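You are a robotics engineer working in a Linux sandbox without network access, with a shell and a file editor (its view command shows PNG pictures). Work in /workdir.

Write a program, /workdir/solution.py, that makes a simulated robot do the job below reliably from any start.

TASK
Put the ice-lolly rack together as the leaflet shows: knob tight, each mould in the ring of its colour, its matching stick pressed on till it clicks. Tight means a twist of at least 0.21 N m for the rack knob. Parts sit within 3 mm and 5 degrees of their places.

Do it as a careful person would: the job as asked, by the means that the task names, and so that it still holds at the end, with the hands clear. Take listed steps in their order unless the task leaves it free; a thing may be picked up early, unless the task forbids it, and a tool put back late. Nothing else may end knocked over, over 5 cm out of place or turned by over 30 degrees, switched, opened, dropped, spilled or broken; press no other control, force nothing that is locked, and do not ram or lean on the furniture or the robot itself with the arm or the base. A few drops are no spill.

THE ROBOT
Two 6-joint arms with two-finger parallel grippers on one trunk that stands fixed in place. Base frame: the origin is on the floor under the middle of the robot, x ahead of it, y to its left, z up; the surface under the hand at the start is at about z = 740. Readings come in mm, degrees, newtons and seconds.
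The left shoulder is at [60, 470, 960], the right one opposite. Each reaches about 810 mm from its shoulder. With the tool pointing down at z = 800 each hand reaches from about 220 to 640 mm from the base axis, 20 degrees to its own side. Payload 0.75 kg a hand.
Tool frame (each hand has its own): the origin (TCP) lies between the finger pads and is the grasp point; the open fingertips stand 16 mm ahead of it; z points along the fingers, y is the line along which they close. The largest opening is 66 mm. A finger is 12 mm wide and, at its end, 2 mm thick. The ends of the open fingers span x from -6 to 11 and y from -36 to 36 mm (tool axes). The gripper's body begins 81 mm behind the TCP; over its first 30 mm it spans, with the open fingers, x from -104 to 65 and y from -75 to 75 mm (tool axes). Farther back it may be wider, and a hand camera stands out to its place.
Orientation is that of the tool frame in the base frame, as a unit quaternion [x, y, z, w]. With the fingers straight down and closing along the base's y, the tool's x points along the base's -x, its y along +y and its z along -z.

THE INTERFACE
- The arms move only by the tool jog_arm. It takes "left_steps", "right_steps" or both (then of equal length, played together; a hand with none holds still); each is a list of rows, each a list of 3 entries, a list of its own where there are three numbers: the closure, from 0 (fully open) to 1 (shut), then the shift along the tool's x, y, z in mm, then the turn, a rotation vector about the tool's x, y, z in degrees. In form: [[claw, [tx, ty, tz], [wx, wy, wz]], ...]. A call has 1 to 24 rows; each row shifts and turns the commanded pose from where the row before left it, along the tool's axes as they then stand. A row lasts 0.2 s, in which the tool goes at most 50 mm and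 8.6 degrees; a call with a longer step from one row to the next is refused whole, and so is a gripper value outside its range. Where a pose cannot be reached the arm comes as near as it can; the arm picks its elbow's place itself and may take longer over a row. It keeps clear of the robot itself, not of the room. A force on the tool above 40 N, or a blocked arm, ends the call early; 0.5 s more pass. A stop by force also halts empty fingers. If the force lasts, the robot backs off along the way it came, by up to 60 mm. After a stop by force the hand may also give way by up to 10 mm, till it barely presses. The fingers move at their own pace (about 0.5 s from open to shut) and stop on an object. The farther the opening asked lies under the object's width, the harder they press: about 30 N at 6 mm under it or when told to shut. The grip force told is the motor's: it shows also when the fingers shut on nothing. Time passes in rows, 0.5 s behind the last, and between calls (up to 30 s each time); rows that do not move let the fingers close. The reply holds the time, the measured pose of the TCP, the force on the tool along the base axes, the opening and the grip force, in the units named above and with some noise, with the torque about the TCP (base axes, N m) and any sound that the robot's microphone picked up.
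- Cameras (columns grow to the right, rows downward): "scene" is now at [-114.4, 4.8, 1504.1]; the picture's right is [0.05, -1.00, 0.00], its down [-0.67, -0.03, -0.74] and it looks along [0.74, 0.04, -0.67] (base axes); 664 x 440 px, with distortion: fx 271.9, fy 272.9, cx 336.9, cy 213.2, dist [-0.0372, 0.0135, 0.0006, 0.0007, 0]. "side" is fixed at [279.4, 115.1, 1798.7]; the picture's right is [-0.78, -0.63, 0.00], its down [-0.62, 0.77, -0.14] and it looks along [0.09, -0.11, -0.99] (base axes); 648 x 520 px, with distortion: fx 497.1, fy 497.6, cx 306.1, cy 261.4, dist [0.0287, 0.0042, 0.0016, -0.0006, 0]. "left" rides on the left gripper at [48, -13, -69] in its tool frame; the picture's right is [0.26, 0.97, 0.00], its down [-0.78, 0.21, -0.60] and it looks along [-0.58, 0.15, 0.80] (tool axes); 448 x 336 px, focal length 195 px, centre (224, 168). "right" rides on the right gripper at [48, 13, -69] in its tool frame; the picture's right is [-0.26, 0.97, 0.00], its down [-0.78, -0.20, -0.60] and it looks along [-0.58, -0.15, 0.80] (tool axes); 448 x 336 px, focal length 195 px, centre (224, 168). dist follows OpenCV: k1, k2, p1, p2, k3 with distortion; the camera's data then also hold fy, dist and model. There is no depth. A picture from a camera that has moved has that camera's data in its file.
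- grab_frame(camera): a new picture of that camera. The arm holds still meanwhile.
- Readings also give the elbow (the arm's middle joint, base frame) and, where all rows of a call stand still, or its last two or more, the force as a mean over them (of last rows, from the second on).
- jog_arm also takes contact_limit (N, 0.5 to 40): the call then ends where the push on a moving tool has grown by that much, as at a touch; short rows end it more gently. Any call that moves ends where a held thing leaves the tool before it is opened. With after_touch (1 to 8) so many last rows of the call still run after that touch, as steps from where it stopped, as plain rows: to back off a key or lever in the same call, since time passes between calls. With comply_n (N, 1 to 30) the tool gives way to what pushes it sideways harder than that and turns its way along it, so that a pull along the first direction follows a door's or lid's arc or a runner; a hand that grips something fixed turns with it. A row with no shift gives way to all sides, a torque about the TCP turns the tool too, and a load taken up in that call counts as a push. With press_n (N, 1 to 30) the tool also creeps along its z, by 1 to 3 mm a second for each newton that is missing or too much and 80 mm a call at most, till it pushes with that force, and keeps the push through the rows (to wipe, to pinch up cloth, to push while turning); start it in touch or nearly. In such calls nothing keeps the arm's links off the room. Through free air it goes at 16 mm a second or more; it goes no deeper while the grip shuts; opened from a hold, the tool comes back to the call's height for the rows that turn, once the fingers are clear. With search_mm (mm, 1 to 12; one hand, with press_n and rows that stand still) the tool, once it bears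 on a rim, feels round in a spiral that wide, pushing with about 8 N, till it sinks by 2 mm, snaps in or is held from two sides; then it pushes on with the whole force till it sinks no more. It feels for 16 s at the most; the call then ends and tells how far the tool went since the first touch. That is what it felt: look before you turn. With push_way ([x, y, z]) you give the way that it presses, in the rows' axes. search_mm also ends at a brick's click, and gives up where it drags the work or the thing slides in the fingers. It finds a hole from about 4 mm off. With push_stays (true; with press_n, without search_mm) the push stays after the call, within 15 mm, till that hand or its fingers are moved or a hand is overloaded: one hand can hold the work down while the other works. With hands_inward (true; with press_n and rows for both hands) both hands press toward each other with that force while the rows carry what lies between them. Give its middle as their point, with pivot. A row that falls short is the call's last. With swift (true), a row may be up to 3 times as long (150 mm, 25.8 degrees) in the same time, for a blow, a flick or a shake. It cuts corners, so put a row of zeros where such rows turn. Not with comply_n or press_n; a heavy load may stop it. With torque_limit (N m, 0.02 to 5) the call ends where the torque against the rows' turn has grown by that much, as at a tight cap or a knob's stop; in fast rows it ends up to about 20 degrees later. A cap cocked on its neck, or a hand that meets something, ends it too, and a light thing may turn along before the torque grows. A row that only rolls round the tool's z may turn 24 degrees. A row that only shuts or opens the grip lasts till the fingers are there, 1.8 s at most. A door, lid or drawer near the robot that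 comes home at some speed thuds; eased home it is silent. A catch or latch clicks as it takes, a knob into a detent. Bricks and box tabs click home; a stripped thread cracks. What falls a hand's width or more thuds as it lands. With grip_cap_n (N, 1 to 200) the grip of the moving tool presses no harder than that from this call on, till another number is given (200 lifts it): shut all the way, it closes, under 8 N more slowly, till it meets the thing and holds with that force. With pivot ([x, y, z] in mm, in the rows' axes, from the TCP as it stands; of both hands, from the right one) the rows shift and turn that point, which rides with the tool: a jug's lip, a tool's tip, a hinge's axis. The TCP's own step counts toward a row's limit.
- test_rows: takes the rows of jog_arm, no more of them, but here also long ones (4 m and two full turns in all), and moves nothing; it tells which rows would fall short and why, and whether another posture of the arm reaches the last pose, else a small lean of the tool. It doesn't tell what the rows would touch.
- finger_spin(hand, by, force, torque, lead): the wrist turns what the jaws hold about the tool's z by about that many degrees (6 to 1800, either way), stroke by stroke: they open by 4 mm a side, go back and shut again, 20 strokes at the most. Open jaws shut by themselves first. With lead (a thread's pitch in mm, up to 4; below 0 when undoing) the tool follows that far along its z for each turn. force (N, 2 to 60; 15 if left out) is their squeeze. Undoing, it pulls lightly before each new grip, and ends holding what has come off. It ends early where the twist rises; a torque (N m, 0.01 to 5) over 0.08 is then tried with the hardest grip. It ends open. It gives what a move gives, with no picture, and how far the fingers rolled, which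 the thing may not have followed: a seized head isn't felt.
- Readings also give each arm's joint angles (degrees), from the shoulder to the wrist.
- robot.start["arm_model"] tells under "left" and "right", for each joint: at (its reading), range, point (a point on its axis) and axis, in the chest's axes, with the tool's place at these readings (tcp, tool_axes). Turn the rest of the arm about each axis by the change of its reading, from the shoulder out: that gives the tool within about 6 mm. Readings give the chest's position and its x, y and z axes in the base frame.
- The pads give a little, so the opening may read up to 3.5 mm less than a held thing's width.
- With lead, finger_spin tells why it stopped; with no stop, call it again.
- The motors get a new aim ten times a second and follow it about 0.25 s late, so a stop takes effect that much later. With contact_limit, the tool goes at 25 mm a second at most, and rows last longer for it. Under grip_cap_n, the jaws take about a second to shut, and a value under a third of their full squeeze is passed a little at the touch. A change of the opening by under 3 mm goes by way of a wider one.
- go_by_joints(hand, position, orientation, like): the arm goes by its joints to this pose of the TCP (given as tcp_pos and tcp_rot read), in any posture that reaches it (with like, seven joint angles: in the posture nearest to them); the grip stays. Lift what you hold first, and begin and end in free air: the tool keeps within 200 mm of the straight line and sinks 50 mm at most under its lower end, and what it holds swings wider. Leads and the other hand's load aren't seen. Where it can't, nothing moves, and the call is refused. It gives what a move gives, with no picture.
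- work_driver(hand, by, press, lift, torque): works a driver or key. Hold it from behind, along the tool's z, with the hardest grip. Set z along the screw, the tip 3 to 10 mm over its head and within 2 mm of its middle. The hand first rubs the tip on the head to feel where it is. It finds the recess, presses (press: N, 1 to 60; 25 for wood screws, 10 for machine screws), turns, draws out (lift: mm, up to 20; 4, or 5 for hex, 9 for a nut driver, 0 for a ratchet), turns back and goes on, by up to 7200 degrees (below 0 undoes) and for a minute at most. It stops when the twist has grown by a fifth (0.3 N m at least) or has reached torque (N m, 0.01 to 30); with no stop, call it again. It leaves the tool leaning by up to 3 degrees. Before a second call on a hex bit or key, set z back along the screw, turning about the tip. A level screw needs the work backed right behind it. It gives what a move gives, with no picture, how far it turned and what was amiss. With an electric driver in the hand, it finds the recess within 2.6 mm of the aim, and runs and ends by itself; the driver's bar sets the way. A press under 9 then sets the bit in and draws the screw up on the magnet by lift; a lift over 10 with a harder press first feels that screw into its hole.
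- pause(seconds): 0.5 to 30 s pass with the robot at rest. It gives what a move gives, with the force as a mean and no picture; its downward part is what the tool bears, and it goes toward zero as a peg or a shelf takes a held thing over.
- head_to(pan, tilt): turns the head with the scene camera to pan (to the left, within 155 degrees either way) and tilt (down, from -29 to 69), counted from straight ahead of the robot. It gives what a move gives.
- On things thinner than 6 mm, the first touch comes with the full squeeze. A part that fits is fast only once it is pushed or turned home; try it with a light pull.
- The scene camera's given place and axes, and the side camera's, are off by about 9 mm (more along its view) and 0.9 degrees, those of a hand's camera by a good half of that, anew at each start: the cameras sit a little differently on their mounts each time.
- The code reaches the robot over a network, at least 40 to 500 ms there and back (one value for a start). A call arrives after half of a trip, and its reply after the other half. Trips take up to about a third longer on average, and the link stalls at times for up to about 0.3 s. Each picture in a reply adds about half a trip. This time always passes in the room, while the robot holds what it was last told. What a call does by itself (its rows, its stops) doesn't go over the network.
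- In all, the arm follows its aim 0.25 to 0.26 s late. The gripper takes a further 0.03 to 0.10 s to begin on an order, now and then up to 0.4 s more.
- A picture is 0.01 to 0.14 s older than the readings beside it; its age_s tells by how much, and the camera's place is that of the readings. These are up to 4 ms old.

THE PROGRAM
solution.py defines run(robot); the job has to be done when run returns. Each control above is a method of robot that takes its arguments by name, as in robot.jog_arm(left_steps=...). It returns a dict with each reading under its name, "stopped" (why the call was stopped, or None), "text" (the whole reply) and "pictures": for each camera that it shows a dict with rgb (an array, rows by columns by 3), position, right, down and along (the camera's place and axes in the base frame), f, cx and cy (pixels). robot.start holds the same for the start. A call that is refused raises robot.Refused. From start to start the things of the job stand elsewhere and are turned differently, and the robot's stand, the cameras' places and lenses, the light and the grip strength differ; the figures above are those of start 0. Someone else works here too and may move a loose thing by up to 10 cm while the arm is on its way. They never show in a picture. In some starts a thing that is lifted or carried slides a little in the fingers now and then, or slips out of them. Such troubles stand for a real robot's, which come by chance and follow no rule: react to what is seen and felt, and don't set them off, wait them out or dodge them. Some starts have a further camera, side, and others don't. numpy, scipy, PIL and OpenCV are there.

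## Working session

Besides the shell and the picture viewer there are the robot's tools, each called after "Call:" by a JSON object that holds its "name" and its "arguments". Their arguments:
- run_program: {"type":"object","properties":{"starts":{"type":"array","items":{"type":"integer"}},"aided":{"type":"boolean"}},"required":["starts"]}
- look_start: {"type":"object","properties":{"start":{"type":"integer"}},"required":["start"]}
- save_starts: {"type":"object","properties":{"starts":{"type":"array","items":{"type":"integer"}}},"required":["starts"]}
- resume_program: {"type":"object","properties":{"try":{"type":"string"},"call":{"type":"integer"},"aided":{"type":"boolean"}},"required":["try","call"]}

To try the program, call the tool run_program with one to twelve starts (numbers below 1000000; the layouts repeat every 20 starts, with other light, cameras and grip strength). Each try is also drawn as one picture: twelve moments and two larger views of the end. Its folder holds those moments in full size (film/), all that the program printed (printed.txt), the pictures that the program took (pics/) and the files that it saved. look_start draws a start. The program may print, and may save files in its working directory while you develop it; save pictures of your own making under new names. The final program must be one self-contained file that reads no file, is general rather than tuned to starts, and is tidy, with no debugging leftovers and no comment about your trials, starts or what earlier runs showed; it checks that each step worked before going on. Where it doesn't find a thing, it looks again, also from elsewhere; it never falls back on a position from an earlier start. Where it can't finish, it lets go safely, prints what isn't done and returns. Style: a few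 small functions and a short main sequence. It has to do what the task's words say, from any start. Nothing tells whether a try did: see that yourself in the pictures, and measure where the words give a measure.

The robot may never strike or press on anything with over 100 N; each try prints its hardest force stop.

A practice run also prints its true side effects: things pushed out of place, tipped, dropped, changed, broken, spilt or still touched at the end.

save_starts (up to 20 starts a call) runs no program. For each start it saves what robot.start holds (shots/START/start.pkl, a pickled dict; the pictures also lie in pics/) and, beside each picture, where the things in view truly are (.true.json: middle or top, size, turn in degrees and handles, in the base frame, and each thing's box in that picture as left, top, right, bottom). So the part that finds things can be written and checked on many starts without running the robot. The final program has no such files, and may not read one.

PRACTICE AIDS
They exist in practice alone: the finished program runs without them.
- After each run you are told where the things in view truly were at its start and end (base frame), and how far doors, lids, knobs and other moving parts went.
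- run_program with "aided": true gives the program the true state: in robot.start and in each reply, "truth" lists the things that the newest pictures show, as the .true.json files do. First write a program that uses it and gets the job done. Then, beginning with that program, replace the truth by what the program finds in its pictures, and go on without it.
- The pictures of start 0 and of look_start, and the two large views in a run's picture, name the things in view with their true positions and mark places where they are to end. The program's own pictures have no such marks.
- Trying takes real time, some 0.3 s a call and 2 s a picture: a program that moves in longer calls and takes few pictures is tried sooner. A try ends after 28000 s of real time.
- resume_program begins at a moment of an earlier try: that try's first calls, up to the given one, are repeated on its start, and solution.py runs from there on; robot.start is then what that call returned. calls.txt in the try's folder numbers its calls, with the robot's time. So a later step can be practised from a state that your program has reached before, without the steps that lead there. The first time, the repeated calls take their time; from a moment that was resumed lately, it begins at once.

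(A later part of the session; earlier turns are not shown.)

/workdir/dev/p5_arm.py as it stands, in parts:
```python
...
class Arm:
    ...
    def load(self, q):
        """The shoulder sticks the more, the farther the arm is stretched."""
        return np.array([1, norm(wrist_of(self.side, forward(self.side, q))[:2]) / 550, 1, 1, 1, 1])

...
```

Call:
{"name": "run_program", "arguments": {"starts": [304,501,503,506,510,514,519,522,524,527,532,537]}}

```text
start 304: the program ran to its end; ended at 926 s after 676 calls; force stops 0; side effects: none; picture: runs/033_start304/film.png
truly, at the start (base frame, mm): lolly stand middle [477.0, -16.0, 774.0], turned -97.0 degrees; lolly rack plate middle [627.0, 230.0, 770.0], turned -90.0 degrees; red lolly mould middle [492.0, 233.0, 789.0], turned -178.0 degrees; orange lolly mould middle [420.0, 301.0, 789.0], turned -178.0 degrees; yellow lolly mould middle [494.0, 163.0, 789.0], turned -178.0 degrees; green lolly mould middle [424.0, 161.0, 789.0], turned -178.0 degrees; blue lolly mould middle [490.0, 303.0, 789.0], turned -178.0 degrees; purple lolly mould middle [422.0, 231.0, 789.0], turned -178.0 degrees; rack knob middle [627.0, 85.0, 767.0], turned 180.0 degrees; red lolly stick middle [430.0, -322.0, 807.0], turned 177.0 degrees; orange lolly stick middle [500.0, -326.0, 807.0], turned 177.0 degrees; yellow lolly stick middle [508.0, -186.0, 807.0], turned 177.0 degrees; green lolly stick middle [438.0, -182.0, 807.0], turned 177.0 degrees; blue lolly stick middle [434.0, -252.0, 807.0], turned 177.0 degrees; purple lolly stick middle [504.0, -256.0, 807.0], turned 177.0 degrees; mould board middle [457.0, 232.0, 750.0], turned -88.0 degrees
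truly, at the end (base frame, mm): lolly stand middle [301.0, -27.0, 774.0], turned -95.0 degrees; lolly rack plate middle [301.0, -28.0, 792.0], turned -95.0 degrees; red lolly mould middle [265.0, 41.0, 793.0], turned -180.0 degrees; orange lolly mould middle [260.0, -25.0, 793.0], turned 178.0 degrees; yellow lolly mould middle [253.0, -91.0, 793.0], turned 176.0 degrees; green lolly mould middle [349.0, 34.0, 793.0], turned 175.0 degrees; blue lolly mould middle [343.0, -32.0, 793.0], turned 177.0 degrees; purple lolly mould middle [337.0, -98.0, 793.0], turned 174.0 degrees; rack knob middle [301.0, -27.0, 814.0], turned 158.0 degrees; red lolly stick middle [266.0, 41.0, 827.0], turned 172.0 degrees; orange lolly stick middle [260.0, -25.0, 827.0], turned 175.0 degrees; yellow lolly stick middle [253.0, -91.0, 827.0], turned 174.0 degrees; green lolly stick middle [349.0, 34.0, 827.0], turned 171.0 degrees; blue lolly stick middle [342.0, -32.0, 827.0], turned 175.0 degrees; purple lolly stick middle [337.0, -98.0, 827.0], turned 172.0 degrees; stick block middle [469.0, -254.0, 774.0], turned -93.0 degrees
The rack is complete.

start 501: the program ran to its end; ended at 861 s after 647 calls; force stops 0; side effects: none; picture: runs/033_start501/film.png
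truly, at the start (base frame, mm): lolly stand middle [458.0, -8.0, 774.0], turned -86.0 degrees; lolly rack plate middle [627.0, 230.0, 770.0], turned -90.0 degrees; red lolly mould middle [497.0, 230.0, 789.0], turned 180.0 degrees; orange lolly mould middle [427.0, 300.0, 789.0], turned 180.0 degrees; yellow lolly mould middle [497.0, 160.0, 789.0], turned 180.0 degrees; green lolly mould middle [427.0, 160.0, 789.0], turned 180.0 degrees; blue lolly mould middle [497.0, 300.0, 789.0], turned 180.0 degrees; purple lolly mould middle [427.0, 230.0, 789.0], turned 180.0 degrees; rack knob middle [627.0, 85.0, 767.0], turned 180.0 degrees; red lolly stick middle [444.0, -355.0, 807.0], turned 165.0 degrees; orange lolly stick middle [512.0, -373.0, 807.0], turned 165.0 degrees; yellow lolly stick middle [548.0, -238.0, 807.0], turned 165.0 degrees; green lolly stick middle [480.0, -220.0, 807.0], turned 165.0 degrees; blue lolly stick middle [462.0, -288.0, 807.0], turned 165.0 degrees; purple lolly stick middle [530.0, -306.0, 807.0], turned 165.0 degrees; mould board middle [462.0, 230.0, 750.0], turned -90.0 degrees
truly, at the end (base frame, mm): lolly stand middle [314.0, -27.0, 774.0], turned -91.0 degrees; lolly rack plate middle [315.0, -28.0, 792.0], turned -91.0 degrees; red lolly mould middle [273.0, 38.0, 793.0], turned -180.0 degrees; orange lolly mould middle [272.0, -27.0, 793.0], turned 180.0 degrees; yellow lolly mould middle [272.0, -94.0, 793.0], turned 179.0 degrees; green lolly mould middle [357.0, 37.0, 793.0], turned -179.0 degrees; blue lolly mould middle [357.0, -29.0, 793.0], turned -179.0 degrees; purple lolly mould middle [355.0, -95.0, 793.0], turned 179.0 degrees; rack knob middle [314.0, -27.0, 814.0], turned 87.0 degrees; red lolly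 stick middle [272.0, 38.0, 827.0], turned -180.0 degrees; orange lolly stick middle [273.0, -27.0, 827.0], turned 175.0 degrees; yellow lolly stick middle [272.0, -94.0, 827.0], turned 177.0 degrees; green lolly stick middle [357.0, 37.0, 827.0], turned -180.0 degrees; blue lolly stick middle [358.0, -29.0, 827.0], turned 176.0 degrees; purple lolly stick middle [355.0, -95.0, 827.0], turned -179.0 degrees; stick block middle [496.0, -297.0, 774.0], turned -105.0 degrees
The rack is complete.

start 503: the program ran to its end; ended at 1078 s after 681 calls; force stops 0; side effects: none; picture: runs/033_start503/film.png
truly, at the start (base frame, mm): lolly stand middle [468.0, -9.0, 774.0], turned -98.0 degrees; lolly rack plate middle [627.0, 230.0, 770.0], turned -90.0 degrees; red lolly mould middle [497.0, 230.0, 789.0], turned 180.0 degrees; orange lolly mould middle [427.0, 300.0, 789.0], turned 180.0 degrees; yellow lolly mould middle [497.0, 160.0, 789.0], turned 180.0 degrees; green lolly mould middle [427.0, 160.0, 789.0], turned 180.0 degrees; blue lolly mould middle [497.0, 300.0, 789.0], turned 180.0 degrees; purple lolly mould middle [427.0, 230.0, 789.0], turned 180.0 degrees; rack knob middle [627.0, 85.0, 767.0], turned 180.0 degrees; red lolly stick middle [448.0, -347.0, 807.0], turned -178.0 degrees; orange lolly stick middle [518.0, -345.0, 807.0], turned -178.0 degrees; yellow lolly stick middle [514.0, -205.0, 807.0], turned -178.0 degrees; green lolly stick middle [444.0, -207.0, 807.0], turned -178.0 degrees; blue lolly stick middle [446.0, -277.0, 807.0], turned -178.0 degrees; purple lolly stick middle [516.0, -275.0, 807.0], turned -178.0 degrees; stick block middle [481.0, -276.0, 774.0], turned -88.0 degrees
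truly, at the end (base frame, mm): lolly stand middle [310.0, -18.0, 774.0], turned -96.0 degrees; lolly rack plate middle [309.0, -18.0, 792.0], turned -96.0 degrees; red lolly mould middle [273.0, 51.0, 793.0], turned 177.0 degrees; orange lolly mould middle [268.0, -13.0, 793.0], turned -178.0 degrees; yellow lolly mould middle [261.0, -80.0, 793.0], turned 176.0 degrees; green lolly mould middle [358.0, 43.0, 793.0], turned -173.0 degrees; blue lolly mould middle [351.0, -23.0, 793.0], turned 175.0 degrees; purple lolly mould middle [345.0, -88.0, 793.0], turned 177.0 degrees; rack knob middle [310.0, -18.0, 814.0], turned 155.0 degrees; red lolly stick middle [273.0, 51.0, 827.0], turned 175.0 degrees; orange lolly stick middle [269.0, -13.0, 827.0], turned 174.0 degrees; yellow lolly stick middle [261.0, -79.0, 827.0], turned 175.0 degrees; green lolly stick middle [359.0, 43.0, 827.0], turned -176.0 degrees; blue lolly stick middle [350.0, -23.0, 827.0], turned 172.0 degrees; purple lolly stick middle [345.0, -88.0, 828.0], turned 174.0 degrees; stick block middle [481.0, -276.0, 774.0], turned -88.0 degrees
The rack is complete.

start 506: the program ran to its end; ended at 1027 s after 759 calls; force stops 0; side effects: none; picture: runs/033_start506/film.png
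truly, at the start (base frame, mm): lolly stand middle [527.0, 21.0, 774.0], turned -88.0 degrees; lolly rack plate middle [671.0, 265.0, 770.0], turned -92.0 degrees; red lolly mould middle [537.0, 289.0, 789.0], turned -175.0 degrees; orange lolly mould middle [461.0, 354.0, 789.0], turned -175.0 degrees; yellow lolly mould middle [542.0, 220.0, 789.0], turned -175.0 degrees; green lolly mould middle [472.0, 214.0, 789.0], turned -175.0 degrees; blue lolly mould middle [531.0, 359.0, 789.0], turned -175.0 degrees; purple lolly mould middle [467.0, 284.0, 789.0], turned -175.0 degrees; rack knob middle [667.0, 120.0, 767.0], turned 178.0 degrees; red lolly stick middle [498.0, -284.0, 807.0], turned 171.0 degrees; orange lolly stick middle [567.0, -294.0, 807.0], turned 171.0 degrees; yellow lolly stick middle [588.0, -156.0, 807.0], turned 171.0 degrees; green lolly stick middle [519.0, -145.0, 807.0], turned 171.0 degrees; blue lolly stick middle [508.0, -214.0, 807.0], turned 171.0 degrees; purple lolly stick middle [578.0, -225.0, 807.0], turned 171.0 degrees; mould board middle [502.0, 287.0, 750.0], turned -85.0 degrees
truly, at the end (base frame, mm): lolly stand middle [298.0, -21.0, 774.0], turned -93.0 degrees; lolly rack plate middle [298.0, -22.0, 792.0], turned -93.0 degrees; red lolly mould middle [259.0, 48.0, 793.0], turned -178.0 degrees; orange lolly mould middle [256.0, -19.0, 793.0], turned -167.0 degrees; yellow lolly mould middle [251.0, -85.0, 793.0], turned -180.0 degrees; green lolly mould middle [344.0, 41.0, 793.0], turned -179.0 degrees; blue lolly mould middle [340.0, -24.0, 793.0], turned -179.0 degrees; purple lolly mould middle [335.0, -91.0, 793.0], turned -178.0 degrees; rack knob middle [298.0, -21.0, 814.0], turned 155.0 degrees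; red lolly stick middle [260.0, 48.0, 827.0], turned 176.0 degrees; orange lolly stick middle [257.0, -19.0, 827.0], turned -175.0 degrees; yellow lolly stick middle [251.0, -85.0, 827.0], turned 176.0 degrees; green lolly stick middle [343.0, 41.0, 827.0], turned 176.0 degrees; blue lolly stick middle [339.0, -24.0, 827.0], turned 176.0 degrees; purple lolly stick middle [335.0, -91.0, 827.0], turned 176.0 degrees; mould board middle [499.0, 288.0, 750.0], turned -85.0 degrees
draw_stand_near: the stand is not where it was
The rack is complete.

start 510: the program ran to its end; ended at 1170 s after 811 calls; force stops 0; side effects: none; picture: runs/033_start510/film.png
truly, at the start (base frame, mm): lolly stand middle [469.0, -62.0, 774.0], turned -93.0 degrees; lolly rack plate middle [627.0, 180.0, 770.0], turned -90.0 degrees; red lolly mould middle [483.0, 188.0, 789.0], turned -174.0 degrees; orange lolly mould middle [406.0, 249.0, 789.0], turned -174.0 degrees; yellow lolly mould middle [491.0, 118.0, 789.0], turned -174.0 degrees; green lolly mould middle [422.0, 110.0, 789.0], turned -174.0 degrees; blue lolly mould middle [476.0, 257.0, 789.0], turned -174.0 degrees; purple lolly mould middle [414.0, 180.0, 789.0], turned -174.0 degrees; rack knob middle [627.0, 35.0, 767.0], turned 180.0 degrees; red lolly stick middle [474.0, -386.0, 807.0], turned -170.0 degrees; orange lolly stick middle [542.0, -373.0, 807.0], turned -170.0 degrees; yellow lolly stick middle [517.0, -235.0, 807.0], turned -170.0 degrees; green lolly stick middle [449.0, -248.0, 807.0], turned -170.0 degrees; blue lolly stick middle [461.0, -317.0, 807.0], turned -170.0 degrees; purple lolly stick middle [530.0, -304.0, 807.0], turned -170.0 degrees; mould board middle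 [449.0, 184.0, 750.0], turned -84.0 degrees
truly, at the end (base frame, mm): lolly stand middle [301.0, -35.0, 774.0], turned -95.0 degrees; lolly rack plate middle [302.0, -36.0, 792.0], turned -95.0 degrees; red lolly mould middle [266.0, 35.0, 793.0], turned -177.0 degrees; orange lolly mould middle [261.0, -31.0, 793.0], turned -177.0 degrees; yellow lolly mould middle [254.0, -98.0, 793.0], turned -179.0 degrees; green lolly mould middle [351.0, 27.0, 793.0], turned -170.0 degrees; blue lolly mould middle [344.0, -39.0, 793.0], turned -169.0 degrees; purple lolly mould middle [336.0, -106.0, 793.0], turned -170.0 degrees; rack knob middle [301.0, -35.0, 814.0], turned 153.0 degrees; red lolly stick middle [266.0, 35.0, 827.0], turned 170.0 degrees; orange lolly stick middle [261.0, -31.0, 827.0], turned 168.0 degrees; yellow lolly stick middle [253.0, -98.0, 827.0], turned 174.0 degrees; green lolly stick middle [351.0, 27.0, 827.0], turned 179.0 degrees; blue lolly stick middle [345.0, -39.0, 827.0], turned -179.0 degrees; purple lolly stick middle [336.0, -106.0, 827.0], turned 177.0 degrees; stick block middle [495.0, -311.0, 774.0], turned -80.0 degrees
The rack is complete.

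start 514: the program ran to its end; ended at 1197 s after 679 calls; force stops 0; side effects: none; picture: runs/033_start514/film.png
truly, at the start (base frame, mm): lolly stand middle [462.0, 3.0, 774.0], turned -89.0 degrees; lolly rack plate middle [627.0, 230.0, 770.0], turned -90.0 degrees; red lolly mould middle [497.0, 230.0, 789.0], turned -180.0 degrees; orange lolly mould middle [427.0, 300.0, 789.0], turned -180.0 degrees; yellow lolly mould middle [497.0, 160.0, 789.0], turned -180.0 degrees; green lolly mould middle [427.0, 160.0, 789.0], turned -180.0 degrees; blue lolly mould middle [497.0, 300.0, 789.0], turned -180.0 degrees; purple lolly mould middle [427.0, 230.0, 789.0], turned -180.0 degrees; rack knob middle [627.0, 85.0, 767.0], turned 180.0 degrees; red lolly stick middle [446.0, -349.0, 807.0], turned 178.0 degrees; orange lolly stick middle [516.0, -352.0, 807.0], turned 178.0 degrees; yellow lolly stick middle [522.0, -212.0, 807.0], turned 178.0 degrees; green lolly stick middle [452.0, -209.0, 807.0], turned 178.0 degrees; blue lolly stick middle [449.0, -279.0, 807.0], turned 178.0 degrees; purple lolly stick middle [519.0, -282.0, 807.0], turned 178.0 degrees; mould board middle [462.0, 230.0, 750.0], turned -90.0 degrees
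truly, at the end (base frame, mm): lolly stand middle [303.0, -25.0, 774.0], turned -92.0 degrees; lolly rack plate middle [303.0, -26.0, 792.0], turned -92.0 degrees; red lolly mould middle [263.0, 42.0, 793.0], turned 180.0 degrees; orange lolly mould middle [260.0, -25.0, 793.0], turned -179.0 degrees; yellow lolly mould middle [258.0, -90.0, 793.0], turned 179.0 degrees; green lolly mould middle [347.0, 39.0, 793.0], turned 179.0 degrees; blue lolly mould middle [344.0, -27.0, 793.0], turned 179.0 degrees; purple lolly mould middle [342.0, -94.0, 793.0], turned 178.0 degrees; rack knob middle [303.0, -25.0, 814.0], turned 153.0 degrees; red lolly stick middle [263.0, 42.0, 827.0], turned 177.0 degrees; orange lolly stick middle [260.0, -25.0, 827.0], turned 176.0 degrees; yellow lolly stick middle [258.0, -90.0, 827.0], turned 176.0 degrees; green lolly stick middle [346.0, 39.0, 827.0], turned 177.0 degrees; blue lolly stick middle [344.0, -27.0, 827.0], turned 176.0 degrees; purple lolly stick middle [343.0, -94.0, 827.0], turned 176.0 degrees; stick block middle [484.0, -281.0, 774.0], turned -92.0 degrees
The rack is complete.

start 519: the program ran to its end; ended at 973 s after 632 calls; force stops 0; side effects: none; picture: runs/033_start519/film.png
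truly, at the start (base frame, mm): lolly stand middle [458.0, -17.0, 774.0], turned -92.0 degrees; lolly rack plate middle [627.0, 230.0, 770.0], turned -90.0 degrees; red lolly mould middle [497.0, 230.0, 789.0], turned 180.0 degrees; orange lolly mould middle [427.0, 300.0, 789.0], turned 180.0 degrees; yellow lolly mould middle [497.0, 160.0, 789.0], turned 180.0 degrees; green lolly mould middle [427.0, 160.0, 789.0], turned 180.0 degrees; blue lolly mould middle [497.0, 300.0, 789.0], turned 180.0 degrees; purple lolly mould middle [427.0, 230.0, 789.0], turned 180.0 degrees; rack knob middle [627.0, 85.0, 767.0], turned 180.0 degrees; red lolly stick middle [471.0, -357.0, 807.0], turned -168.0 degrees; orange lolly stick middle [540.0, -342.0, 807.0], turned -168.0 degrees; yellow lolly stick middle [511.0, -205.0, 807.0], turned -168.0 degrees; green lolly stick middle [443.0, -220.0, 807.0], turned -168.0 degrees; blue lolly stick middle [457.0, -288.0, 807.0], turned -168.0 degrees; purple lolly stick middle [526.0, -274.0, 807.0], turned -168.0 degrees; stick block middle [491.0, -281.0, 774.0], turned -78.0 degrees
truly, at the end (base frame, mm): lolly stand middle [306.0, -23.0, 774.0], turned -92.0 degrees; lolly rack plate middle [305.0, -23.0, 792.0], turned -92.0 degrees; red lolly mould middle [265.0, 44.0, 793.0], turned 180.0 degrees; orange lolly mould middle [263.0, -21.0, 793.0], turned -179.0 degrees; yellow lolly mould middle [260.0, -88.0, 793.0], turned -179.0 degrees; green lolly mould middle [349.0, 41.0, 793.0], turned 179.0 degrees; blue lolly mould middle [348.0, -24.0, 793.0], turned -180.0 degrees; purple lolly mould middle [345.0, -90.0, 793.0], turned -179.0 degrees; rack knob middle [306.0, -23.0, 814.0], turned 150.0 degrees;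 red lolly stick middle [264.0, 44.0, 827.0], turned 179.0 degrees; orange lolly stick middle [263.0, -21.0, 827.0], turned 179.0 degrees; yellow lolly stick middle [260.0, -88.0, 827.0], turned 179.0 degrees; green lolly stick middle [349.0, 41.0, 827.0], turned 174.0 degrees; blue lolly stick middle [347.0, -24.0, 827.0], turned 180.0 degrees; purple lolly stick middle [344.0, -90.0, 827.0], turned 179.0 degrees; stick block middle [491.0, -281.0, 774.0], turned -78.0 degrees
The rack is complete.

start 522: the program ran to its end; ended at 984 s after 688 calls; force stops 0; side effects: none; picture: runs/033_start522/film.png
truly, at the start (base frame, mm): lolly stand middle [477.0, -15.0, 774.0], turned -96.0 degrees; lolly rack plate middle [627.0, 230.0, 770.0], turned -90.0 degrees; red lolly mould middle [503.0, 232.0, 789.0], turned 179.0 degrees; orange lolly mould middle [434.0, 303.0, 789.0], turned 179.0 degrees; yellow lolly mould middle [502.0, 162.0, 789.0], turned 179.0 degrees; green lolly mould middle [432.0, 163.0, 789.0], turned 179.0 degrees; blue lolly mould middle [504.0, 302.0, 789.0], turned 179.0 degrees; purple lolly mould middle [433.0, 233.0, 789.0], turned 179.0 degrees; rack knob middle [627.0, 85.0, 767.0], turned 180.0 degrees; red lolly stick middle [456.0, -354.0, 807.0], turned -175.0 degrees; orange lolly stick middle [525.0, -348.0, 807.0], turned -175.0 degrees; yellow lolly stick middle [514.0, -209.0, 807.0], turned -175.0 degrees; green lolly stick middle [444.0, -214.0, 807.0], turned -175.0 degrees; blue lolly stick middle [450.0, -284.0, 807.0], turned -175.0 degrees; purple lolly stick middle [520.0, -278.0, 807.0], turned -175.0 degrees; mould board middle [468.0, 233.0, 750.0], turned -91.0 degrees
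truly, at the end (base frame, mm): lolly stand middle [298.0, -27.0, 774.0], turned -95.0 degrees; lolly rack plate middle [298.0, -27.0, 792.0], turned -95.0 degrees; red lolly mould middle [261.0, 42.0, 793.0], turned 177.0 degrees; orange lolly mould middle [256.0, -24.0, 793.0], turned 176.0 degrees; yellow lolly mould middle [251.0, -90.0, 793.0], turned 176.0 degrees; green lolly mould middle [345.0, 35.0, 793.0], turned 175.0 degrees; blue lolly mould middle [340.0, -31.0, 793.0], turned 176.0 degrees; purple lolly mould middle [335.0, -96.0, 793.0], turned 176.0 degrees; rack knob middle [298.0, -27.0, 814.0], turned 155.0 degrees; red lolly stick middle [261.0, 42.0, 827.0], turned 176.0 degrees; orange lolly stick middle [255.0, -24.0, 827.0], turned 175.0 degrees; yellow lolly stick middle [250.0, -90.0, 827.0], turned 176.0 degrees; green lolly stick middle [344.0, 36.0, 827.0], turned 176.0 degrees; blue lolly stick middle [339.0, -31.0, 827.0], turned 176.0 degrees; purple lolly stick middle [335.0, -96.0, 827.0], turned 176.0 degrees; stick block middle [485.0, -281.0, 774.0], turned -85.0 degrees
The rack is complete.

start 524: the program ran to its end; ended at 1124 s after 644 calls; force stops 0; side effects: none; picture: runs/033_start524/film.png
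truly, at the start (base frame, mm): lolly stand middle [477.0, -16.0, 774.0], turned -97.0 degrees; lolly rack plate middle [627.0, 230.0, 770.0], turned -90.0 degrees; red lolly mould middle [492.0, 233.0, 789.0], turned -178.0 degrees; orange lolly mould middle [420.0, 301.0, 789.0], turned -178.0 degrees; yellow lolly mould middle [494.0, 163.0, 789.0], turned -178.0 degrees; green lolly mould middle [424.0, 161.0, 789.0], turned -178.0 degrees; blue lolly mould middle [490.0, 303.0, 789.0], turned -178.0 degrees; purple lolly mould middle [422.0, 231.0, 789.0], turned -178.0 degrees; rack knob middle [627.0, 85.0, 767.0], turned 180.0 degrees; red lolly stick middle [430.0, -322.0, 807.0], turned 177.0 degrees; orange lolly stick middle [500.0, -326.0, 807.0], turned 177.0 degrees; yellow lolly stick middle [508.0, -186.0, 807.0], turned 177.0 degrees; green lolly stick middle [438.0, -182.0, 807.0], turned 177.0 degrees; blue lolly stick middle [434.0, -252.0, 807.0], turned 177.0 degrees; purple lolly stick middle [504.0, -256.0, 807.0], turned 177.0 degrees; mould board middle [457.0, 232.0, 750.0], turned -88.0 degrees
truly, at the end (base frame, mm): lolly stand middle [302.0, -18.0, 774.0], turned -95.0 degrees; lolly rack plate middle [302.0, -18.0, 792.0], turned -95.0 degrees; red lolly mould middle [265.0, 50.0, 793.0], turned 180.0 degrees; orange lolly mould middle [259.0, -15.0, 793.0], turned 177.0 degrees; yellow lolly mould middle [254.0, -81.0, 793.0], turned 175.0 degrees; green lolly mould middle [349.0, 44.0, 793.0], turned 177.0 degrees; blue lolly mould middle [344.0, -21.0, 793.0], turned 179.0 degrees; purple lolly mould middle [338.0, -87.0, 793.0], turned 177.0 degrees; rack knob middle [302.0, -18.0, 814.0], turned 156.0 degrees; red lolly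 stick middle [264.0, 51.0, 827.0], turned 172.0 degrees; orange lolly stick middle [259.0, -15.0, 827.0], turned 174.0 degrees; yellow lolly stick middle [253.0, -81.0, 827.0], turned 172.0 degrees; green lolly stick middle [348.0, 44.0, 827.0], turned 175.0 degrees; blue lolly stick middle [345.0, -21.0, 827.0], turned 172.0 degrees; purple lolly stick middle [339.0, -87.0, 827.0], turned 172.0 degrees; stick block middle [468.0, -254.0, 774.0], turned -94.0 degrees
The rack is complete.

start 527: the program ran to its end; ended at 1058 s after 687 calls; force stops 0; side effects: none; picture: runs/033_start527/film.png
truly, at the start (base frame, mm): lolly stand middle [459.0, -12.0, 774.0], turned -88.0 degrees; lolly rack plate middle [620.0, 218.0, 770.0], turned -89.0 degrees; red lolly mould middle [497.0, 230.0, 789.0], turned 180.0 degrees; orange lolly mould middle [427.0, 300.0, 789.0], turned 180.0 degrees; yellow lolly mould middle [497.0, 160.0, 789.0], turned 180.0 degrees; green lolly mould middle [427.0, 160.0, 789.0], turned 180.0 degrees; blue lolly mould middle [497.0, 300.0, 789.0], turned 180.0 degrees; purple lolly mould middle [427.0, 230.0, 789.0], turned 180.0 degrees; rack knob middle [622.0, 73.0, 767.0], turned -179.0 degrees; red lolly stick middle [448.0, -344.0, 807.0], turned -176.0 degrees; orange lolly stick middle [518.0, -340.0, 807.0], turned -176.0 degrees; yellow lolly stick middle [509.0, -200.0, 807.0], turned -176.0 degrees; green lolly stick middle [439.0, -205.0, 807.0], turned -176.0 degrees; blue lolly stick middle [443.0, -274.0, 807.0], turned -176.0 degrees; purple lolly stick middle [513.0, -270.0, 807.0], turned -176.0 degrees; stick block middle [478.0, -272.0, 774.0], turned -86.0 degrees
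truly, at the end (base frame, mm): lolly stand middle [312.0, -25.0, 774.0], turned -91.0 degrees; lolly rack plate middle [312.0, -26.0, 792.0], turned -91.0 degrees; red lolly mould middle [271.0, 41.0, 793.0], turned -179.0 degrees; orange lolly mould middle [271.0, -25.0, 793.0], turned 180.0 degrees; yellow lolly mould middle [269.0, -91.0, 793.0], turned -180.0 degrees; green lolly mould middle [356.0, 40.0, 793.0], turned 178.0 degrees; blue lolly mould middle [354.0, -27.0, 793.0], turned 170.0 degrees; purple lolly mould middle [353.0, -93.0, 793.0], turned -179.0 degrees; rack knob middle [312.0, -25.0, 814.0], turned 159.0 degrees; red lolly stick middle [272.0, 41.0, 826.0], turned 176.0 degrees; orange lolly stick middle [271.0, -25.0, 827.0], turned 179.0 degrees; yellow lolly stick middle [268.0, -91.0, 827.0], turned 178.0 degrees; green lolly stick middle [356.0, 40.0, 827.0], turned 178.0 degrees; blue lolly stick middle [354.0, -27.0, 826.0], turned 163.0 degrees; purple lolly stick middle [353.0, -93.0, 827.0], turned 178.0 degrees; stick block middle [478.0, -272.0, 774.0], turned -86.0 degrees
The rack is complete.

start 532: the program ran to its end; ended at 1191 s after 790 calls; force stops 0; side effects: none; picture: runs/033_start532/film.png
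truly, at the start (base frame, mm): lolly stand middle [480.0, -9.0, 774.0], turned -88.0 degrees; lolly rack plate middle [627.0, 230.0, 770.0], turned -90.0 degrees; red lolly mould middle [497.0, 230.0, 789.0], turned 180.0 degrees; orange lolly mould middle [427.0, 300.0, 789.0], turned 180.0 degrees; yellow lolly mould middle [497.0, 160.0, 789.0], turned 180.0 degrees; green lolly mould middle [427.0, 160.0, 789.0], turned 180.0 degrees; blue lolly mould middle [497.0, 300.0, 789.0], turned 180.0 degrees; purple lolly mould middle [427.0, 230.0, 789.0], turned 180.0 degrees; rack knob middle [627.0, 85.0, 767.0], turned 180.0 degrees; red lolly stick middle [440.0, -353.0, 807.0], turned 180.0 degrees; orange lolly stick middle [510.0, -353.0, 807.0], turned 180.0 degrees; yellow lolly stick middle [511.0, -213.0, 807.0], turned 180.0 degrees; green lolly stick middle [441.0, -213.0, 807.0], turned 180.0 degrees; blue lolly stick middle [441.0, -283.0, 807.0], turned 180.0 degrees; purple lolly stick middle [511.0, -283.0, 807.0], turned 180.0 degrees; stick block middle [476.0, -283.0, 774.0], turned -90.0 degrees
truly, at the end (base frame, mm): lolly stand middle [309.0, -23.0, 774.0], turned -93.0 degrees; lolly rack plate middle [309.0, -24.0, 792.0], turned -93.0 degrees; red lolly mould middle [271.0, 44.0, 793.0], turned 180.0 degrees; orange lolly mould middle [268.0, -21.0, 793.0], turned -171.0 degrees; yellow lolly mould middle [264.0, -88.0, 793.0], turned 179.0 degrees; green lolly mould middle [355.0, 40.0, 793.0], turned 179.0 degrees; blue lolly mould middle [351.0, -26.0, 793.0], turned 179.0 degrees; purple lolly mould middle [348.0, -92.0, 793.0], turned 171.0 degrees; rack knob middle [309.0, -23.0, 814.0], turned 158.0 degrees; red lolly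 stick middle [270.0, 44.0, 827.0], turned 177.0 degrees; orange lolly stick middle [268.0, -21.0, 827.0], turned 176.0 degrees; yellow lolly stick middle [263.0, -88.0, 827.0], turned 177.0 degrees; green lolly stick middle [354.0, 40.0, 827.0], turned 177.0 degrees; blue lolly stick middle [351.0, -26.0, 827.0], turned 173.0 degrees; purple lolly stick middle [349.0, -92.0, 826.0], turned 171.0 degrees; stick block middle [476.0, -283.0, 774.0], turned -90.0 degrees
fit_stick: the orange stick does not click
The rack is complete.

start 537: the program ran to its end; ended at 841 s after 644 calls; force stops 0; side effects: none; picture: runs/033_start537/film.png
truly, at the start (base frame, mm): lolly stand middle [492.0, -18.0, 774.0], turned -88.0 degrees; lolly rack plate middle [627.0, 230.0, 770.0], turned -90.0 degrees; red lolly mould middle [497.0, 230.0, 789.0], turned 180.0 degrees; orange lolly mould middle [427.0, 300.0, 789.0], turned 180.0 degrees; yellow lolly mould middle [497.0, 160.0, 789.0], turned 180.0 degrees; green lolly mould middle [427.0, 160.0, 789.0], turned 180.0 degrees; blue lolly mould middle [497.0, 300.0, 789.0], turned 180.0 degrees; purple lolly mould middle [427.0, 230.0, 789.0], turned 180.0 degrees; rack knob middle [627.0, 85.0, 767.0], turned 180.0 degrees; red lolly stick middle [466.0, -331.0, 807.0], turned -174.0 degrees; orange lolly stick middle [536.0, -324.0, 807.0], turned -174.0 degrees; yellow lolly stick middle [521.0, -185.0, 807.0], turned -174.0 degrees; green lolly stick middle [452.0, -192.0, 807.0], turned -174.0 degrees; blue lolly stick middle [459.0, -262.0, 807.0], turned -174.0 degrees; purple lolly stick middle [529.0, -254.0, 807.0], turned -174.0 degrees; stick block middle [494.0, -258.0, 774.0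], turned -84.0 degrees
truly, at the end (base frame, mm): lolly stand middle [308.0, -27.0, 774.0], turned -92.0 degrees; lolly rack plate middle [308.0, -27.0, 792.0], turned -92.0 degrees; red lolly mould middle [269.0, 40.0, 793.0], turned -179.0 degrees; orange lolly mould middle [267.0, -25.0, 793.0], turned 180.0 degrees; yellow lolly mould middle [264.0, -92.0, 793.0], turned -179.0 degrees; green lolly mould middle [352.0, 37.0, 793.0], turned -180.0 degrees; blue lolly mould middle [351.0, -29.0, 793.0], turned 179.0 degrees; purple lolly mould middle [349.0, -94.0, 793.0], turned -179.0 degrees; rack knob middle [308.0, -27.0, 814.0], turned 154.0 degrees; red lolly stick middle [268.0, 40.0, 827.0], turned 178.0 degrees; orange lolly stick middle [267.0, -25.0, 827.0], turned 176.0 degrees; yellow lolly stick middle [263.0, -92.0, 827.0], turned 178.0 degrees; green lolly stick middle [351.0, 37.0, 827.0], turned 177.0 degrees; blue lolly stick middle [351.0, -29.0, 827.0], turned 176.0 degrees; purple lolly stick middle [348.0, -94.0, 827.0], turned 179.0 degrees; stick block middle [494.0, -258.0, 774.0], turned -84.0 degrees
The rack is complete.
```

```bash
cd /workdir; md5sum solution.py; for s in 501 503 514; do echo == $s; cat runs/033_start$s/printed.txt; wc -l runs/033_start$s/calls.txt; grep -c torque_limit runs/033_start$s/calls.txt; done; sed -n 100,112p runs/033_start501/calls.txt | cut -c1-260; ls runs/033_start501 | head -20; cat dev/k15.py; head -c 600 dev/end030.py
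```

```text
297ff06eaca698855a854e0b6b66b845  solution.py
== 501
The rack is complete.
647 runs/033_start501/calls.txt
0
== 503
The rack is complete.
681 runs/033_start503/calls.txt
0
== 514
The rack is complete.
679 runs/033_start514/calls.txt
0
100 134.0 s jog_arm
101 134.1 s grab_frame
102 135.5 s jog_arm
103 136.8 s jog_arm
104 138.0 s jog_arm
105 139.5 s jog_arm
106 139.6 s grab_frame
107 141.0 s jog_arm
108 142.3 s jog_arm
109 143.3 s jog_arm
110 143.4 s grab_frame
111 144.4 s jog_arm
112 147.9 s jog_arm
calls.txt
film
film.png
pics
printed.txt
solution.py
import sys,glob,json,re,cv2,numpy as np
sys.path.insert(0,'/workdir')
import solution as S
from numpy.linalg import inv,norm
from end030 import E030,RING
def pics(d,cam):
    for f in sorted(glob.glob(d+'/pics/*_%s.json'%cam),key=lambda f:int(f.split('/')[-1].split('_')[0])):
        j=json.load(open(f));j['file']=f[:-4]+'png';j['cam']=S.pose(j['position'],np.c_[j['right'],j['down'],j['along']]);yield j
def regrips(d):
    P=list(pics(d,'left'));best=run=1
    for a,b in zip(P,P[1:]):
        run=run+1 if norm(a['cam'][:3,3]-b['cam'][:3,3])<12 and a['position'][2]<925 and abs(a['down'][2]-b['down'][2])<.05 and a['along'][2]<-.72 else 1;best=max(best,run)
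    return best
def tilts(d,pl,yaw,K):
    plate_pose=S.pose((*pl,795),S.turn(z=yaw+90));out=[];P=list(pics(d,'right'))
    for c,k in zip(S.COLOURS,K):
        top=np.array([k[0],k[1],k[2]+44.3])
        near=[j for j in P if norm((S.apply(j['cam'],(0,0,0))+69*0)[:2]-top[:2])<95 and j['position'][2]<1000]
        def tcp(j): # hand camera to TCP
            M=S.pose((48,13,-69),np.c_[(-.26,.97,0),(-.78,-.2,-.6),(-.58,-.15,.8)]);return (j['cam']@inv(M))[:3,3]
        j=[j for j in near if norm(tcp(j)[:2]-top[:2])<30 and 880<tcp(j)[2]<922][-1]
        j['rgb']=cv2.imread(j['file'])[...,::-1].copy();pic=S.Picture(j)
        b=S.Belief(3);plate=S.Part(b,'plate','white',S.PLATE,0);stick=S.Part(b,'stick',c,S.STICK,0);cam=b.slot((8,8,8,3,3,3))
        plate.put(plate_pose,(.4,.4,.2,.05,.05,.4));stick.put(S.pose(top-44.3*S.UP),(.5,.5,.4,4,4,.1))
        plate.posts={i:(*r,19.5,41) for i,r in enumerate(RING)}
        def places(x,parts,shift=np.zeros(6)):
            C=inv(j['cam'])@S.pose((*top[:2],830))@S.nudge(x[cam]+shift)@S.pose((-top[0],-top[1],-830))
            return [C@p.pose(x)@(S.pose(44.3*S.UP) if p is stick else np.eye(4)) for p in parts]
        best=(0,)
        for dz in(0,-7,7,-14):
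            s=pic.seek(places(b.x,[plate],np.r_[0,0,dz,0,0,0])[0],plate,16,6);x=b.x.copy();x[cam]=np.r_[s[:2],dz,0,0,0]
            x[cam[5]]=s[5];x[cam[:2]]+=(np.eye(3)-S.turn(z=s[5]))[:2,:2]@(np.array(pl)-top[:2])
            for r in(20,8): x,_,sh=S.fit_outlines(b,pic,np.r_[cam,plate.slot],[plate],lambda x:places(x,[plate]),x,r)
            if sh[0]>best[0]: best=sh[0],x
            if sh[0]>.75: break
        x=best[1];pic=S.Picture(j,pic.cast(places(x,[plate])[0]))
        for r in(12,6): x,_,sh=S.fit_outlines(b,pic,np.r_[cam,plate.slot,stick.slot],[plate,stick],lambda x:places(x,[plate,stick]),x,r)
        out.append((norm(x[stick.slot[3:5]]),*sh))
    return out
if sys.argv[1]=='029':
    for d in sorted(glob.glob('../runs/029_*')):
        t={m[1]:(eval(m[2]),float(m[3]),float(m[4])) for m in re.finditer(r'TRUTH (.*?) \[(.*?)\] (\S+) (\S+)',open(d+'/log.txt').read())}
        p=t['lolly rack plate'];o=tilts(d,p[0][:2],p[1],[t[c+' lolly stick'][0] for c in S.COLOURS])
        print(d[8:],regrips(d),*['%.1f|%d%s'%(a[0],t[c+' lolly stick'][2],'?'*int(a[1]<.6 or a[2]<.4)) for a,c in zip(o,S.COLOURS)],flush=True)
else:
    for s,(st,yaw,pl,kn,M,K) in E030.items():
        d='../runs/030_start%d'%s;print(s,'knob regrips',regrips(d),'tilts',*['%.1f%s'%(a[0],'?'*int(a[1]<.6 or a[2]<.4)) for a in tilts(d,pl,yaw,K)],flush=True)
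# printed truth at the end: stand xy, yaw, plate xy, knob xy, moulds (r o y g b p), sticks (r o y g b p; with z)
E030={
200:((312,-10),-91,(312,-11),(312,-10),[(270,55),(269,-10),(269,-76),(353,54),(353,-12),(353,-77)],[(269,55,827),(269,-10,828),(268,-76,827),(353,54,827),(352,-12,826),(353,-77,827)]),
205:((301,-29),-92,(301,-30),(301,-29),[(261,38),(260,-28),(257,-95),(346,35),(344,-31),(341,-97)],[(261,38,827),(259,-28,827),(256,-95,827),(346,35,827),(343,-31,827),(340,-97,826)]),
208:((312,-21),-91,(312,-21),(312,-21),[(271,45),(269,-21),(269,-87),(355,44),(354,-23),(352,-88)],[(271,45,82
```

```bash
cd /workdir; for d in runs/02[489]_start*; do echo -n "${d:5} "; grep -a "TRUTH rack knob" $d/log.txt | tail -1 | cut -c1-80 | tr '\n' ' '; grep -a "TRUTH lolly stand" $d/log.txt | tail -1 | cut -c1-80| tr '\n' ' '; grep -a " twist " $d/log.txt | tail -5 | awk '{printf "%s ",$3}'; echo; done
```

```text
024_start21 [682] TRUTH rack knob [297.0, -34.0, 814.0] 152.0 0 [682] TRUTH lolly stand [297.0, -34.0, 774.0] -90.0 0 0.01 0.06 0.24 0.43 0.58 
024_start22 [733] TRUTH rack knob [295.0, -28.0, 814.0] 159.0 0 [733] TRUTH lolly stand [295.0, -28.0, 774.0] -96.0 0 0.17 0.14 0.27 0.38 0.33 
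024_start23 [722] TRUTH rack knob [302.0, -20.0, 814.0] 160.0 0 [722] TRUTH lolly stand [302.0, -20.0, 774.0] -96.0 0 0.16 0.16 0.4 0.19 0.43 
024_start24 [988] TRUTH rack knob [303.0, -20.0, 814.0] 159.0 0 [988] TRUTH lolly stand [303.0, -20.0, 774.0] -95.0 0 0.36 0.38 0.35 0.35 0.4 
024_start25 [621] TRUTH rack knob [307.0, -30.0, 814.0] 157.0 0 [621] TRUTH lolly stand [307.0, -30.0, 774.0] -92.0 0 -0.03 0.0 0.05 0.35 0.39 
024_start29 [648] TRUTH rack knob [304.0, -20.0, 814.0] 152.0 0 [648] TRUTH lolly stand [304.0, -20.0, 774.0] -91.0 0 0.11 0.28 0.33 0.46 0.59 
024_start30 [644] TRUTH rack knob [296.0, -35.0, 814.0] 156.0 0 [644] TRUTH lolly stand [296.0, -35.0, 774.0] -94.0 0 0.07 0.06 0.29 0.41 0.52 
024_start32 [663] TRUTH rack knob [311.0, -21.0, 814.0] 161.0 0 [663] TRUTH lolly stand [311.0, -21.0, 774.0] -93.0 0 0.11 0.06 0.12 0.43 0.4 
024_start36 [815] TRUTH rack knob [323.0, -27.0, 814.0] 158.0 0 [815] TRUTH lolly stand [323.0, -27.0, 774.0] -91.0 0 0.06 0.05 0.29 0.35 0.49 
024_start38 [639] TRUTH rack knob [302.0, -25.0, 814.0] 159.0 0 [639] TRUTH lolly stand [302.0, -25.0, 774.0] -93.0 0 0.1 0.28 0.29 0.37 0.41 
024_start46 [770] TRUTH rack knob [299.0, -23.0, 814.0] 156.0 0 [770] TRUTH lolly stand [299.0, -23.0, 774.0] -93.0 0 0.06 0.24 0.31 0.36 0.36 
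024_start47 [627] TRUTH rack knob [323.0, -22.0, 814.0] 159.0 0 [627] TRUTH lolly stand [323.0, -22.0, 774.0] -91.0 0 0.07 0.04 0.25 0.4 0.46 
028_start40 [672] TRUTH rack knob [305.0, -16.0, 814.0] 154.0 0 [672] TRUTH lolly stand [305.0, -16.0, 774.0] -94.0 0 0.12 0.29 0.35 0.48 0.55 
028_start41 [909] TRUTH rack knob [317.0, -28.0, 814.0] 157.0 0 [909] TRUTH lolly stand [317.0, -28.0, 774.0] -90.0 0 0.02 0.07 0.09 0.35 0.35 
028_start42 [679] TRUTH rack knob [297.0, -24.0, 814.0] 156.0 0 [679] TRUTH lolly stand [297.0, -24.0, 774.0] -94.0 0 0.05 0.07 0.3 0.42 0.43 
028_start43 [698] TRUTH rack knob [305.0, -26.0, 814.0] 153.0 0 [698] TRUTH lolly stand [305.0, -26.0, 774.0] -97.0 0 0.1 0.1 0.31 0.47 0.56 
028_start44 [813] TRUTH rack knob [308.0, -14.0, 814.0] 34.0 0 [813] TRUTH lolly stand [308.0, -14.0, 774.0] -93.0 0 0.05 0.15 0.25 0.38 0.52 
028_start45 [743] TRUTH rack knob [295.0, -34.0, 814.0] 153.0 0 [743] TRUTH lolly stand [295.0, -34.0, 774.0] -92.0 0 0.07 -0.0 0.25 0.4 0.5 
028_start48 [835] TRUTH rack knob [302.0, -26.0, 814.0] 153.0 0 [835] TRUTH lolly stand [302.0, -26.0, 774.0] -89.0 0 0.08 0.03 0.34 0.46 0.59 
028_start49 [737] TRUTH rack knob [322.0, -21.0, 814.0] 157.0 0 [737] TRUTH lolly stand [322.0, -21.0, 774.0] -92.0 0 0.06 0.06 0.11 0.38 0.48 
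028_start51 [641] TRUTH rack knob [305.0, -32.0, 814.0] 155.0 0 [641] TRUTH lolly stand [305.0, -32.0, 774.0] -91.0 0 -0.02 -0.0 0.26 0.39 0.46 
028_start53 [647] TRUTH rack knob [322.0, -16.0, 814.0] 158.0 0 [647] TRUTH lolly stand [322.0, -16.0, 774.0] -88.0 0 0.12 0.12 0.32 0.43 0.49 
028_start55 [729] TRUTH rack knob [298.0, -26.0, 814.0] 156.0 0 [729] TRUTH lolly stand [298.0, -26.0, 774.0] -94.0 0 0.05 0.26 0.33 0.4 0.48 
028_start66 [644] TRUTH rack knob [301.0, -25.0, 814.0] 158.0 0 [644] TRUTH lolly stand [301.0, -25.0, 774.0] -92.0 0 0.06 0.06 0.24 0.34 0.38 
029_start101 [620] TRUTH rack knob [311.0, -26.0, 814.0] 155.0 0 [620] TRUTH lolly stand [311.0, -26.0, 774.0] -91.0 0 0.04 -0.0 0.21 0.39 0.46 
029_start102 [669] TRUTH rack knob [303.0, -28.0, 814.0] 157.0 0 [669] TRUTH lolly stand [303.0, -28.0, 774.0] -95.0 0 0.05 0.03 0.25 0.38 0.41 
029_start103 [736] TRUTH rack knob [310.0, -24.0, 814.0] 155.0 0 [736] TRUTH lolly stand [310.0, -24.0, 774.0] -96.0 0 0.31 0.31 0.3 0.15 0.38 
029_start104 [625] TRUTH rack knob [301.0, -22.0, 814.0] 155.0 0 [625] TRUTH lolly stand [301.0, -22.0, 774.0] -96.0 0 0.1 0.02 0.09 0.45 0.56 
029_start106 [634] TRUTH rack knob [303.0, -23.0, 814.0] 157.0 0 [634] TRUTH lolly stand [303.0, -23.0, 774.0] -92.0 0 0.09 0.06 0.24 0.37 0.51 
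029_start107 [751] TRUTH rack knob [312.0, -19.0, 814.0] 158.0 0 [751] TRUTH lolly stand [312.0, -19.0, 774.0] -90.0 0 0.12 0.08 0.34 0.44 0.51 
029_start110 [771] TRUTH rack knob [288.0, -38.0, 814.0] 153.0 0 [771] TRUTH lolly stand [288.0, -38.0, 774.0] -92.0 0 0.09 0.04 0.32 0.45 0.63 
029_start111 [698] TRUTH rack knob [306.0, -30.0, 814.0] 154.0 0 [698] TRUTH lolly stand [306.0, -30.0, 774.0] -90.0 0 0.05 0.03 0.31 0.46 0.46 
029_start113 [697] TRUTH rack knob [321.0, -17.0, 814.0] 157.0 0 [697] TRUTH lolly stand [321.0, -17.0, 774.0] -89.0 0 0.11 0.06 0.1 0.43 0.55 
029_start115 [687] TRUTH rack knob [296.0, -23.0, 814.0] 156.0 0 [687] TRUTH lolly stand [296.0, -23.0, 774.0] -92.0 0 0.01 0.03 0.31 0.43 0.6 
029_start117 [651] TRUTH rack knob [314.0, -18.0, 814.0] 158.0 0 [651] TRUTH lolly stand [314.0, -18.0, 774.0] -92.0 0 0.06 0.06 0.09 0.36 0.41 
029_start119 [718] TRUTH rack knob [318.0, -18.0, 814.0] 158.0 0 [718] TRUTH lolly stand [318.0, -18.0, 774.0] -93.0 0 0.16 0.1 0.06 0.44 0.46 
```

```bash
cd /workdir/dev; cat > k20.py <<'E'
import sys,glob,json,numpy as np
for s in sys.argv[1:]:
    d='../runs/033_start'+s
    calls=[l.split() for l in open(d+'/calls.txt')]
    P=sorted(glob.glob(d+'/pics/*_left.json'),key=lambda f:int(f.split('/')[-1].split('_')[0]))
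    o=[]
    for f in P:
        n=int(f.split('/')[-1].split('_')[0]);j=json.load(open(f))
        if 85<n<260: o.append('%d(z%.0f)'%(n,j['position'][2]))
    print(s,*o)
E
python3 k20.py 501 514; sed -n 172,215p ../runs/033_start501/calls.txt | tr '\n' ';'; echo; grep -a -A75 "STEP tighten_knob" ../runs/028_start44/log.txt | grep -a -i "truth\|twist" | head; grep -a " twist \|TRUTH rack knob\|SINK knob" ../runs/028_start44/log.txt | cut -c1-100;  grep -a " twist \|TRUTH rack knob\|SINK knob" ../runs/028_start45/log.txt | cut -c1-100
```

```text
501 94(z888) 97(z876) 102(z866) 108(z973) 110(z938) 117(z934) 120(z922) 126(z921) 131(z908) 139(z933) 151(z929) 162(z929) 174(z926) 185(z930) 196(z931) 207(z926) 218(z929) 229(z928) 245(z1004) 246(z1004) 249(z1041) 251(z939) 253(z903) 258(z891)
514 88(z885) 90(z849) 101(z883) 104(z870) 109(z860) 115(z975) 117(z936) 124(z938) 128(z922) 132(z909) 140(z927) 152(z921) 164(z920) 175(z917) 187(z922) 198(z920) 209(z919) 220(z922) 231(z917) 247(z1000) 248(z1001) 251(z1040) 253(z940) 255(z903)
172 249.2 s jog_arm;173 250.0 s jog_arm;174 251.0 s jog_arm;175 252.3 s jog_arm;176 255.7 s jog_arm;177 255.8 s grab_frame;178 257.5 s jog_arm;179 258.5 s jog_arm;180 259.6 s jog_arm;181 260.4 s jog_arm;182 265.8 s jog_arm;183 266.6 s jog_arm;184 267.7 s jog_arm;185 268.9 s jog_arm;186 272.4 s jog_arm;187 272.6 s grab_frame;188 274.2 s jog_arm;189 275.4 s jog_arm;190 277.0 s jog_arm;191 277.8 s jog_arm;192 283.2 s jog_arm;193 284.0 s jog_arm;194 285.1 s jog_arm;195 286.3 s jog_arm;196 289.7 s jog_arm;197 289.9 s grab_frame;198 291.5 s jog_arm;199 292.7 s jog_arm;200 294.2 s jog_arm;201 295.1 s jog_arm;202 298.4 s jog_arm;203 299.2 s jog_arm;204 301.4 s jog_arm;205 303.6 s jog_arm;206 305.9 s jog_arm;207 306.7 s jog_arm;208 307.8 s jog_arm;209 309.4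 s jog_arm;210 311.3 s jog_arm;211 312.7 s go_by_joints;212 312.8 s grab_frame;213 314.6 s grab_frame;214 316.2 s go_by_joints;215 316.4 s grab_frame;
[112] twist 0.1 F [-0.6, -0.6, 19.8] -109.3
[122] twist 0.12 F [-6.2, 10.9, 12.7] -109.3
[132] twist 0.07 F [-7.5, 14.9, 13.2] -109.6
[142] twist 0.07 F [-7.7, 13.9, 13.6] -109.7
[152] twist 0.03 F [0.3, -1.1, 18.7] -109.8
[162] twist 0.12 F [1.3, -3.6, 17.3] -109.5
[172] twist 0.03 F [-0.3, 2.3, 15.8] -109.2
[182] twist 0.05 F [1.6, 0.6, 16.4] -109.6
[14] TRUTH rack knob [627.0, 85.0, 767.0] 180.0 0
[32] TRUTH rack knob [627.0, 85.0, 767.0] 180.0 0
[64] TRUTH rack knob [627.0, 85.0, 767.0] 180.0 0
[85] SINK knob h 0.0 
[85] TRUTH rack knob [315.0, 23.0, 814.0] 180.0 1
[104] SINK knob h 12.6 CAUGHT
[104] TRUTH rack knob [312.0, -23.0, 826.0] 180.0 5
[109] SINK knob h 7.9 
[109] TRUTH rack knob [311.0, -22.0, 822.0] 180.0 7
[110] TRUTH rack knob [311.0, -22.0, 822.0] 180.0 7
[112] twist 0.1 F [-0.6, -0.6, 19.8] -109.3
[122] twist 0.12 F [-6.2, 10.9, 12.7] -109.3
[132] twist 0.07 F [-7.5, 14.9, 13.2] -109.6
[142] twist 0.07 F [-7.7, 13.9, 13.6] -109.7
[152] twist 0.03 F [0.3, -1.1, 18.7] -109.8
[162] twist 0.12 F [1.3, -3.6, 17.3] -109.5
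[172] twist 0.03 F [-0.3, 2.3, 15.8] -109.2
[182] twist 0.05 F [1.6, 0.6, 16.4] -109.6
[192] twist 0.15 F [-1.1, 1.9, 15.4] -109.2
[204] twist 0.25 F [-6.1, 11.8, 17.7] -42.5
[205] twist 0.38 F [-6.5, 11.9, 18.7] -49.3
[206] twist 0.52 F [-3.6, 5.7, 19.6] -55.8
[209] TRUTH rack knob [310.0, -18.0, 814.0] 34.0 0
[213] TRUTH rack knob [310.0, -18.0, 814.0] 34.0 0
[486] TRUTH rack knob [308.0, -14.0, 814.0] 34.0 0
[813] TRUTH rack knob [308.0, -14.0, 814.0] 34.0 0
[14] TRUTH rack knob [627.0, 85.0, 767.0] 180.0 0
[32] TRUTH rack knob [627.0, 85.0, 767.0] 180.0 0
[63] TRUTH rack knob [627.0, 85.0, 767.0] 180.0 0
[84] SINK knob h 0.2 
[84] TRUTH rack knob [297.0, 9.0, 814.0] 180.0 1
[103] SINK knob h 14.1 CAUGHT
[103] TRUTH rack knob [296.0, -37.0, 828.0] 180.0 0
[108] SINK knob h 12.9 CAUGHT
[108] TRUTH rack knob [297.0, -37.0, 827.0] 180.0 2
[112] SINK knob h 12.6 CAUGHT
[112] TRUTH rack knob [297.0, -37.0, 827.0] 180.0 3
[118] SINK knob h 7.2 
[118] TRUTH rack knob [295.0, -35.0, 821.0] 180.0 0
[119] TRUTH rack knob [295.0, -35.0, 821.0] 180.0 0
[121] twist 0.0 F [4.9, -10.6, 19.9] -109.9
[131] twist 0.08 F [1.0, -1.3, 15.7] -109.5
[141] twist 0.05 F [-2.1, 4.2, 13.4] -109.6
[151] twist 0.02 F [-2.5, 5.2, 14.4] -110.1
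[161] twist 0.04 F [6.3, -11.5, 17.7] -109.5
[171] twist 0.07 F [1.0, -2.6, 15.0] -109.6
[181] twist 0.01 F [-1.7, 3.4, 13.9] -109.7
[191] twist 0.07 F [1.5, -3.0, 14.7] -109.5
[201] twist -0.0 F [-1.8, 5.9, 12.5] -110.0
[213] twist 0.25 F [-4.2, 8.2, 18.9] 74.9
[214] twist 0.4 F [-2.9, 4.8, 20.9] 68.4
[215] twist 0.5 F [-5.9, 7.8, 17.8] 61.8
[218] TRUTH rack knob [294.0, -32.0, 814.0] 153.0 0
[222] TRUTH rack knob [294.0, -32.0, 814.0] 153.0 0
[530] TRUTH rack knob [295.0, -34.0, 814.0] 153.0 0
[743] TRUTH rack knob [295.0, -34.0, 814.0] 153.0 0
```

```bash
cd /workdir; cmp solution.py dev/final_v2.txt && cat > solution.py <<'E'
def run(robot):
    def show(tag, r):
        print(tag, 'torque', r['left_ft_torque'], 'force', r['left_wrist_force'], 'q6', r['left_joint angles'][-1], 'width', r['left_grip_width'])
    show('at the last step', robot.start)
    show('held', robot.pause(seconds=0.5))
    for k in range(5):
        show('back %d' % (3 * k + 3), robot.jog_arm(left_steps=[[1, [0, 0, 0], [0, 0, -1]]] * 3 + [[1, [0, 0, 0], [0, 0, 0]]] * 2))
    for k in range(6):
        show('back more', robot.jog_arm(left_steps=[[1, [0, 0, 0], [0, 0, -2]]] * 4 + [[1, [0, 0, 0], [0, 0, 0]]] * 2))
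E
```

```text
(no output)
```

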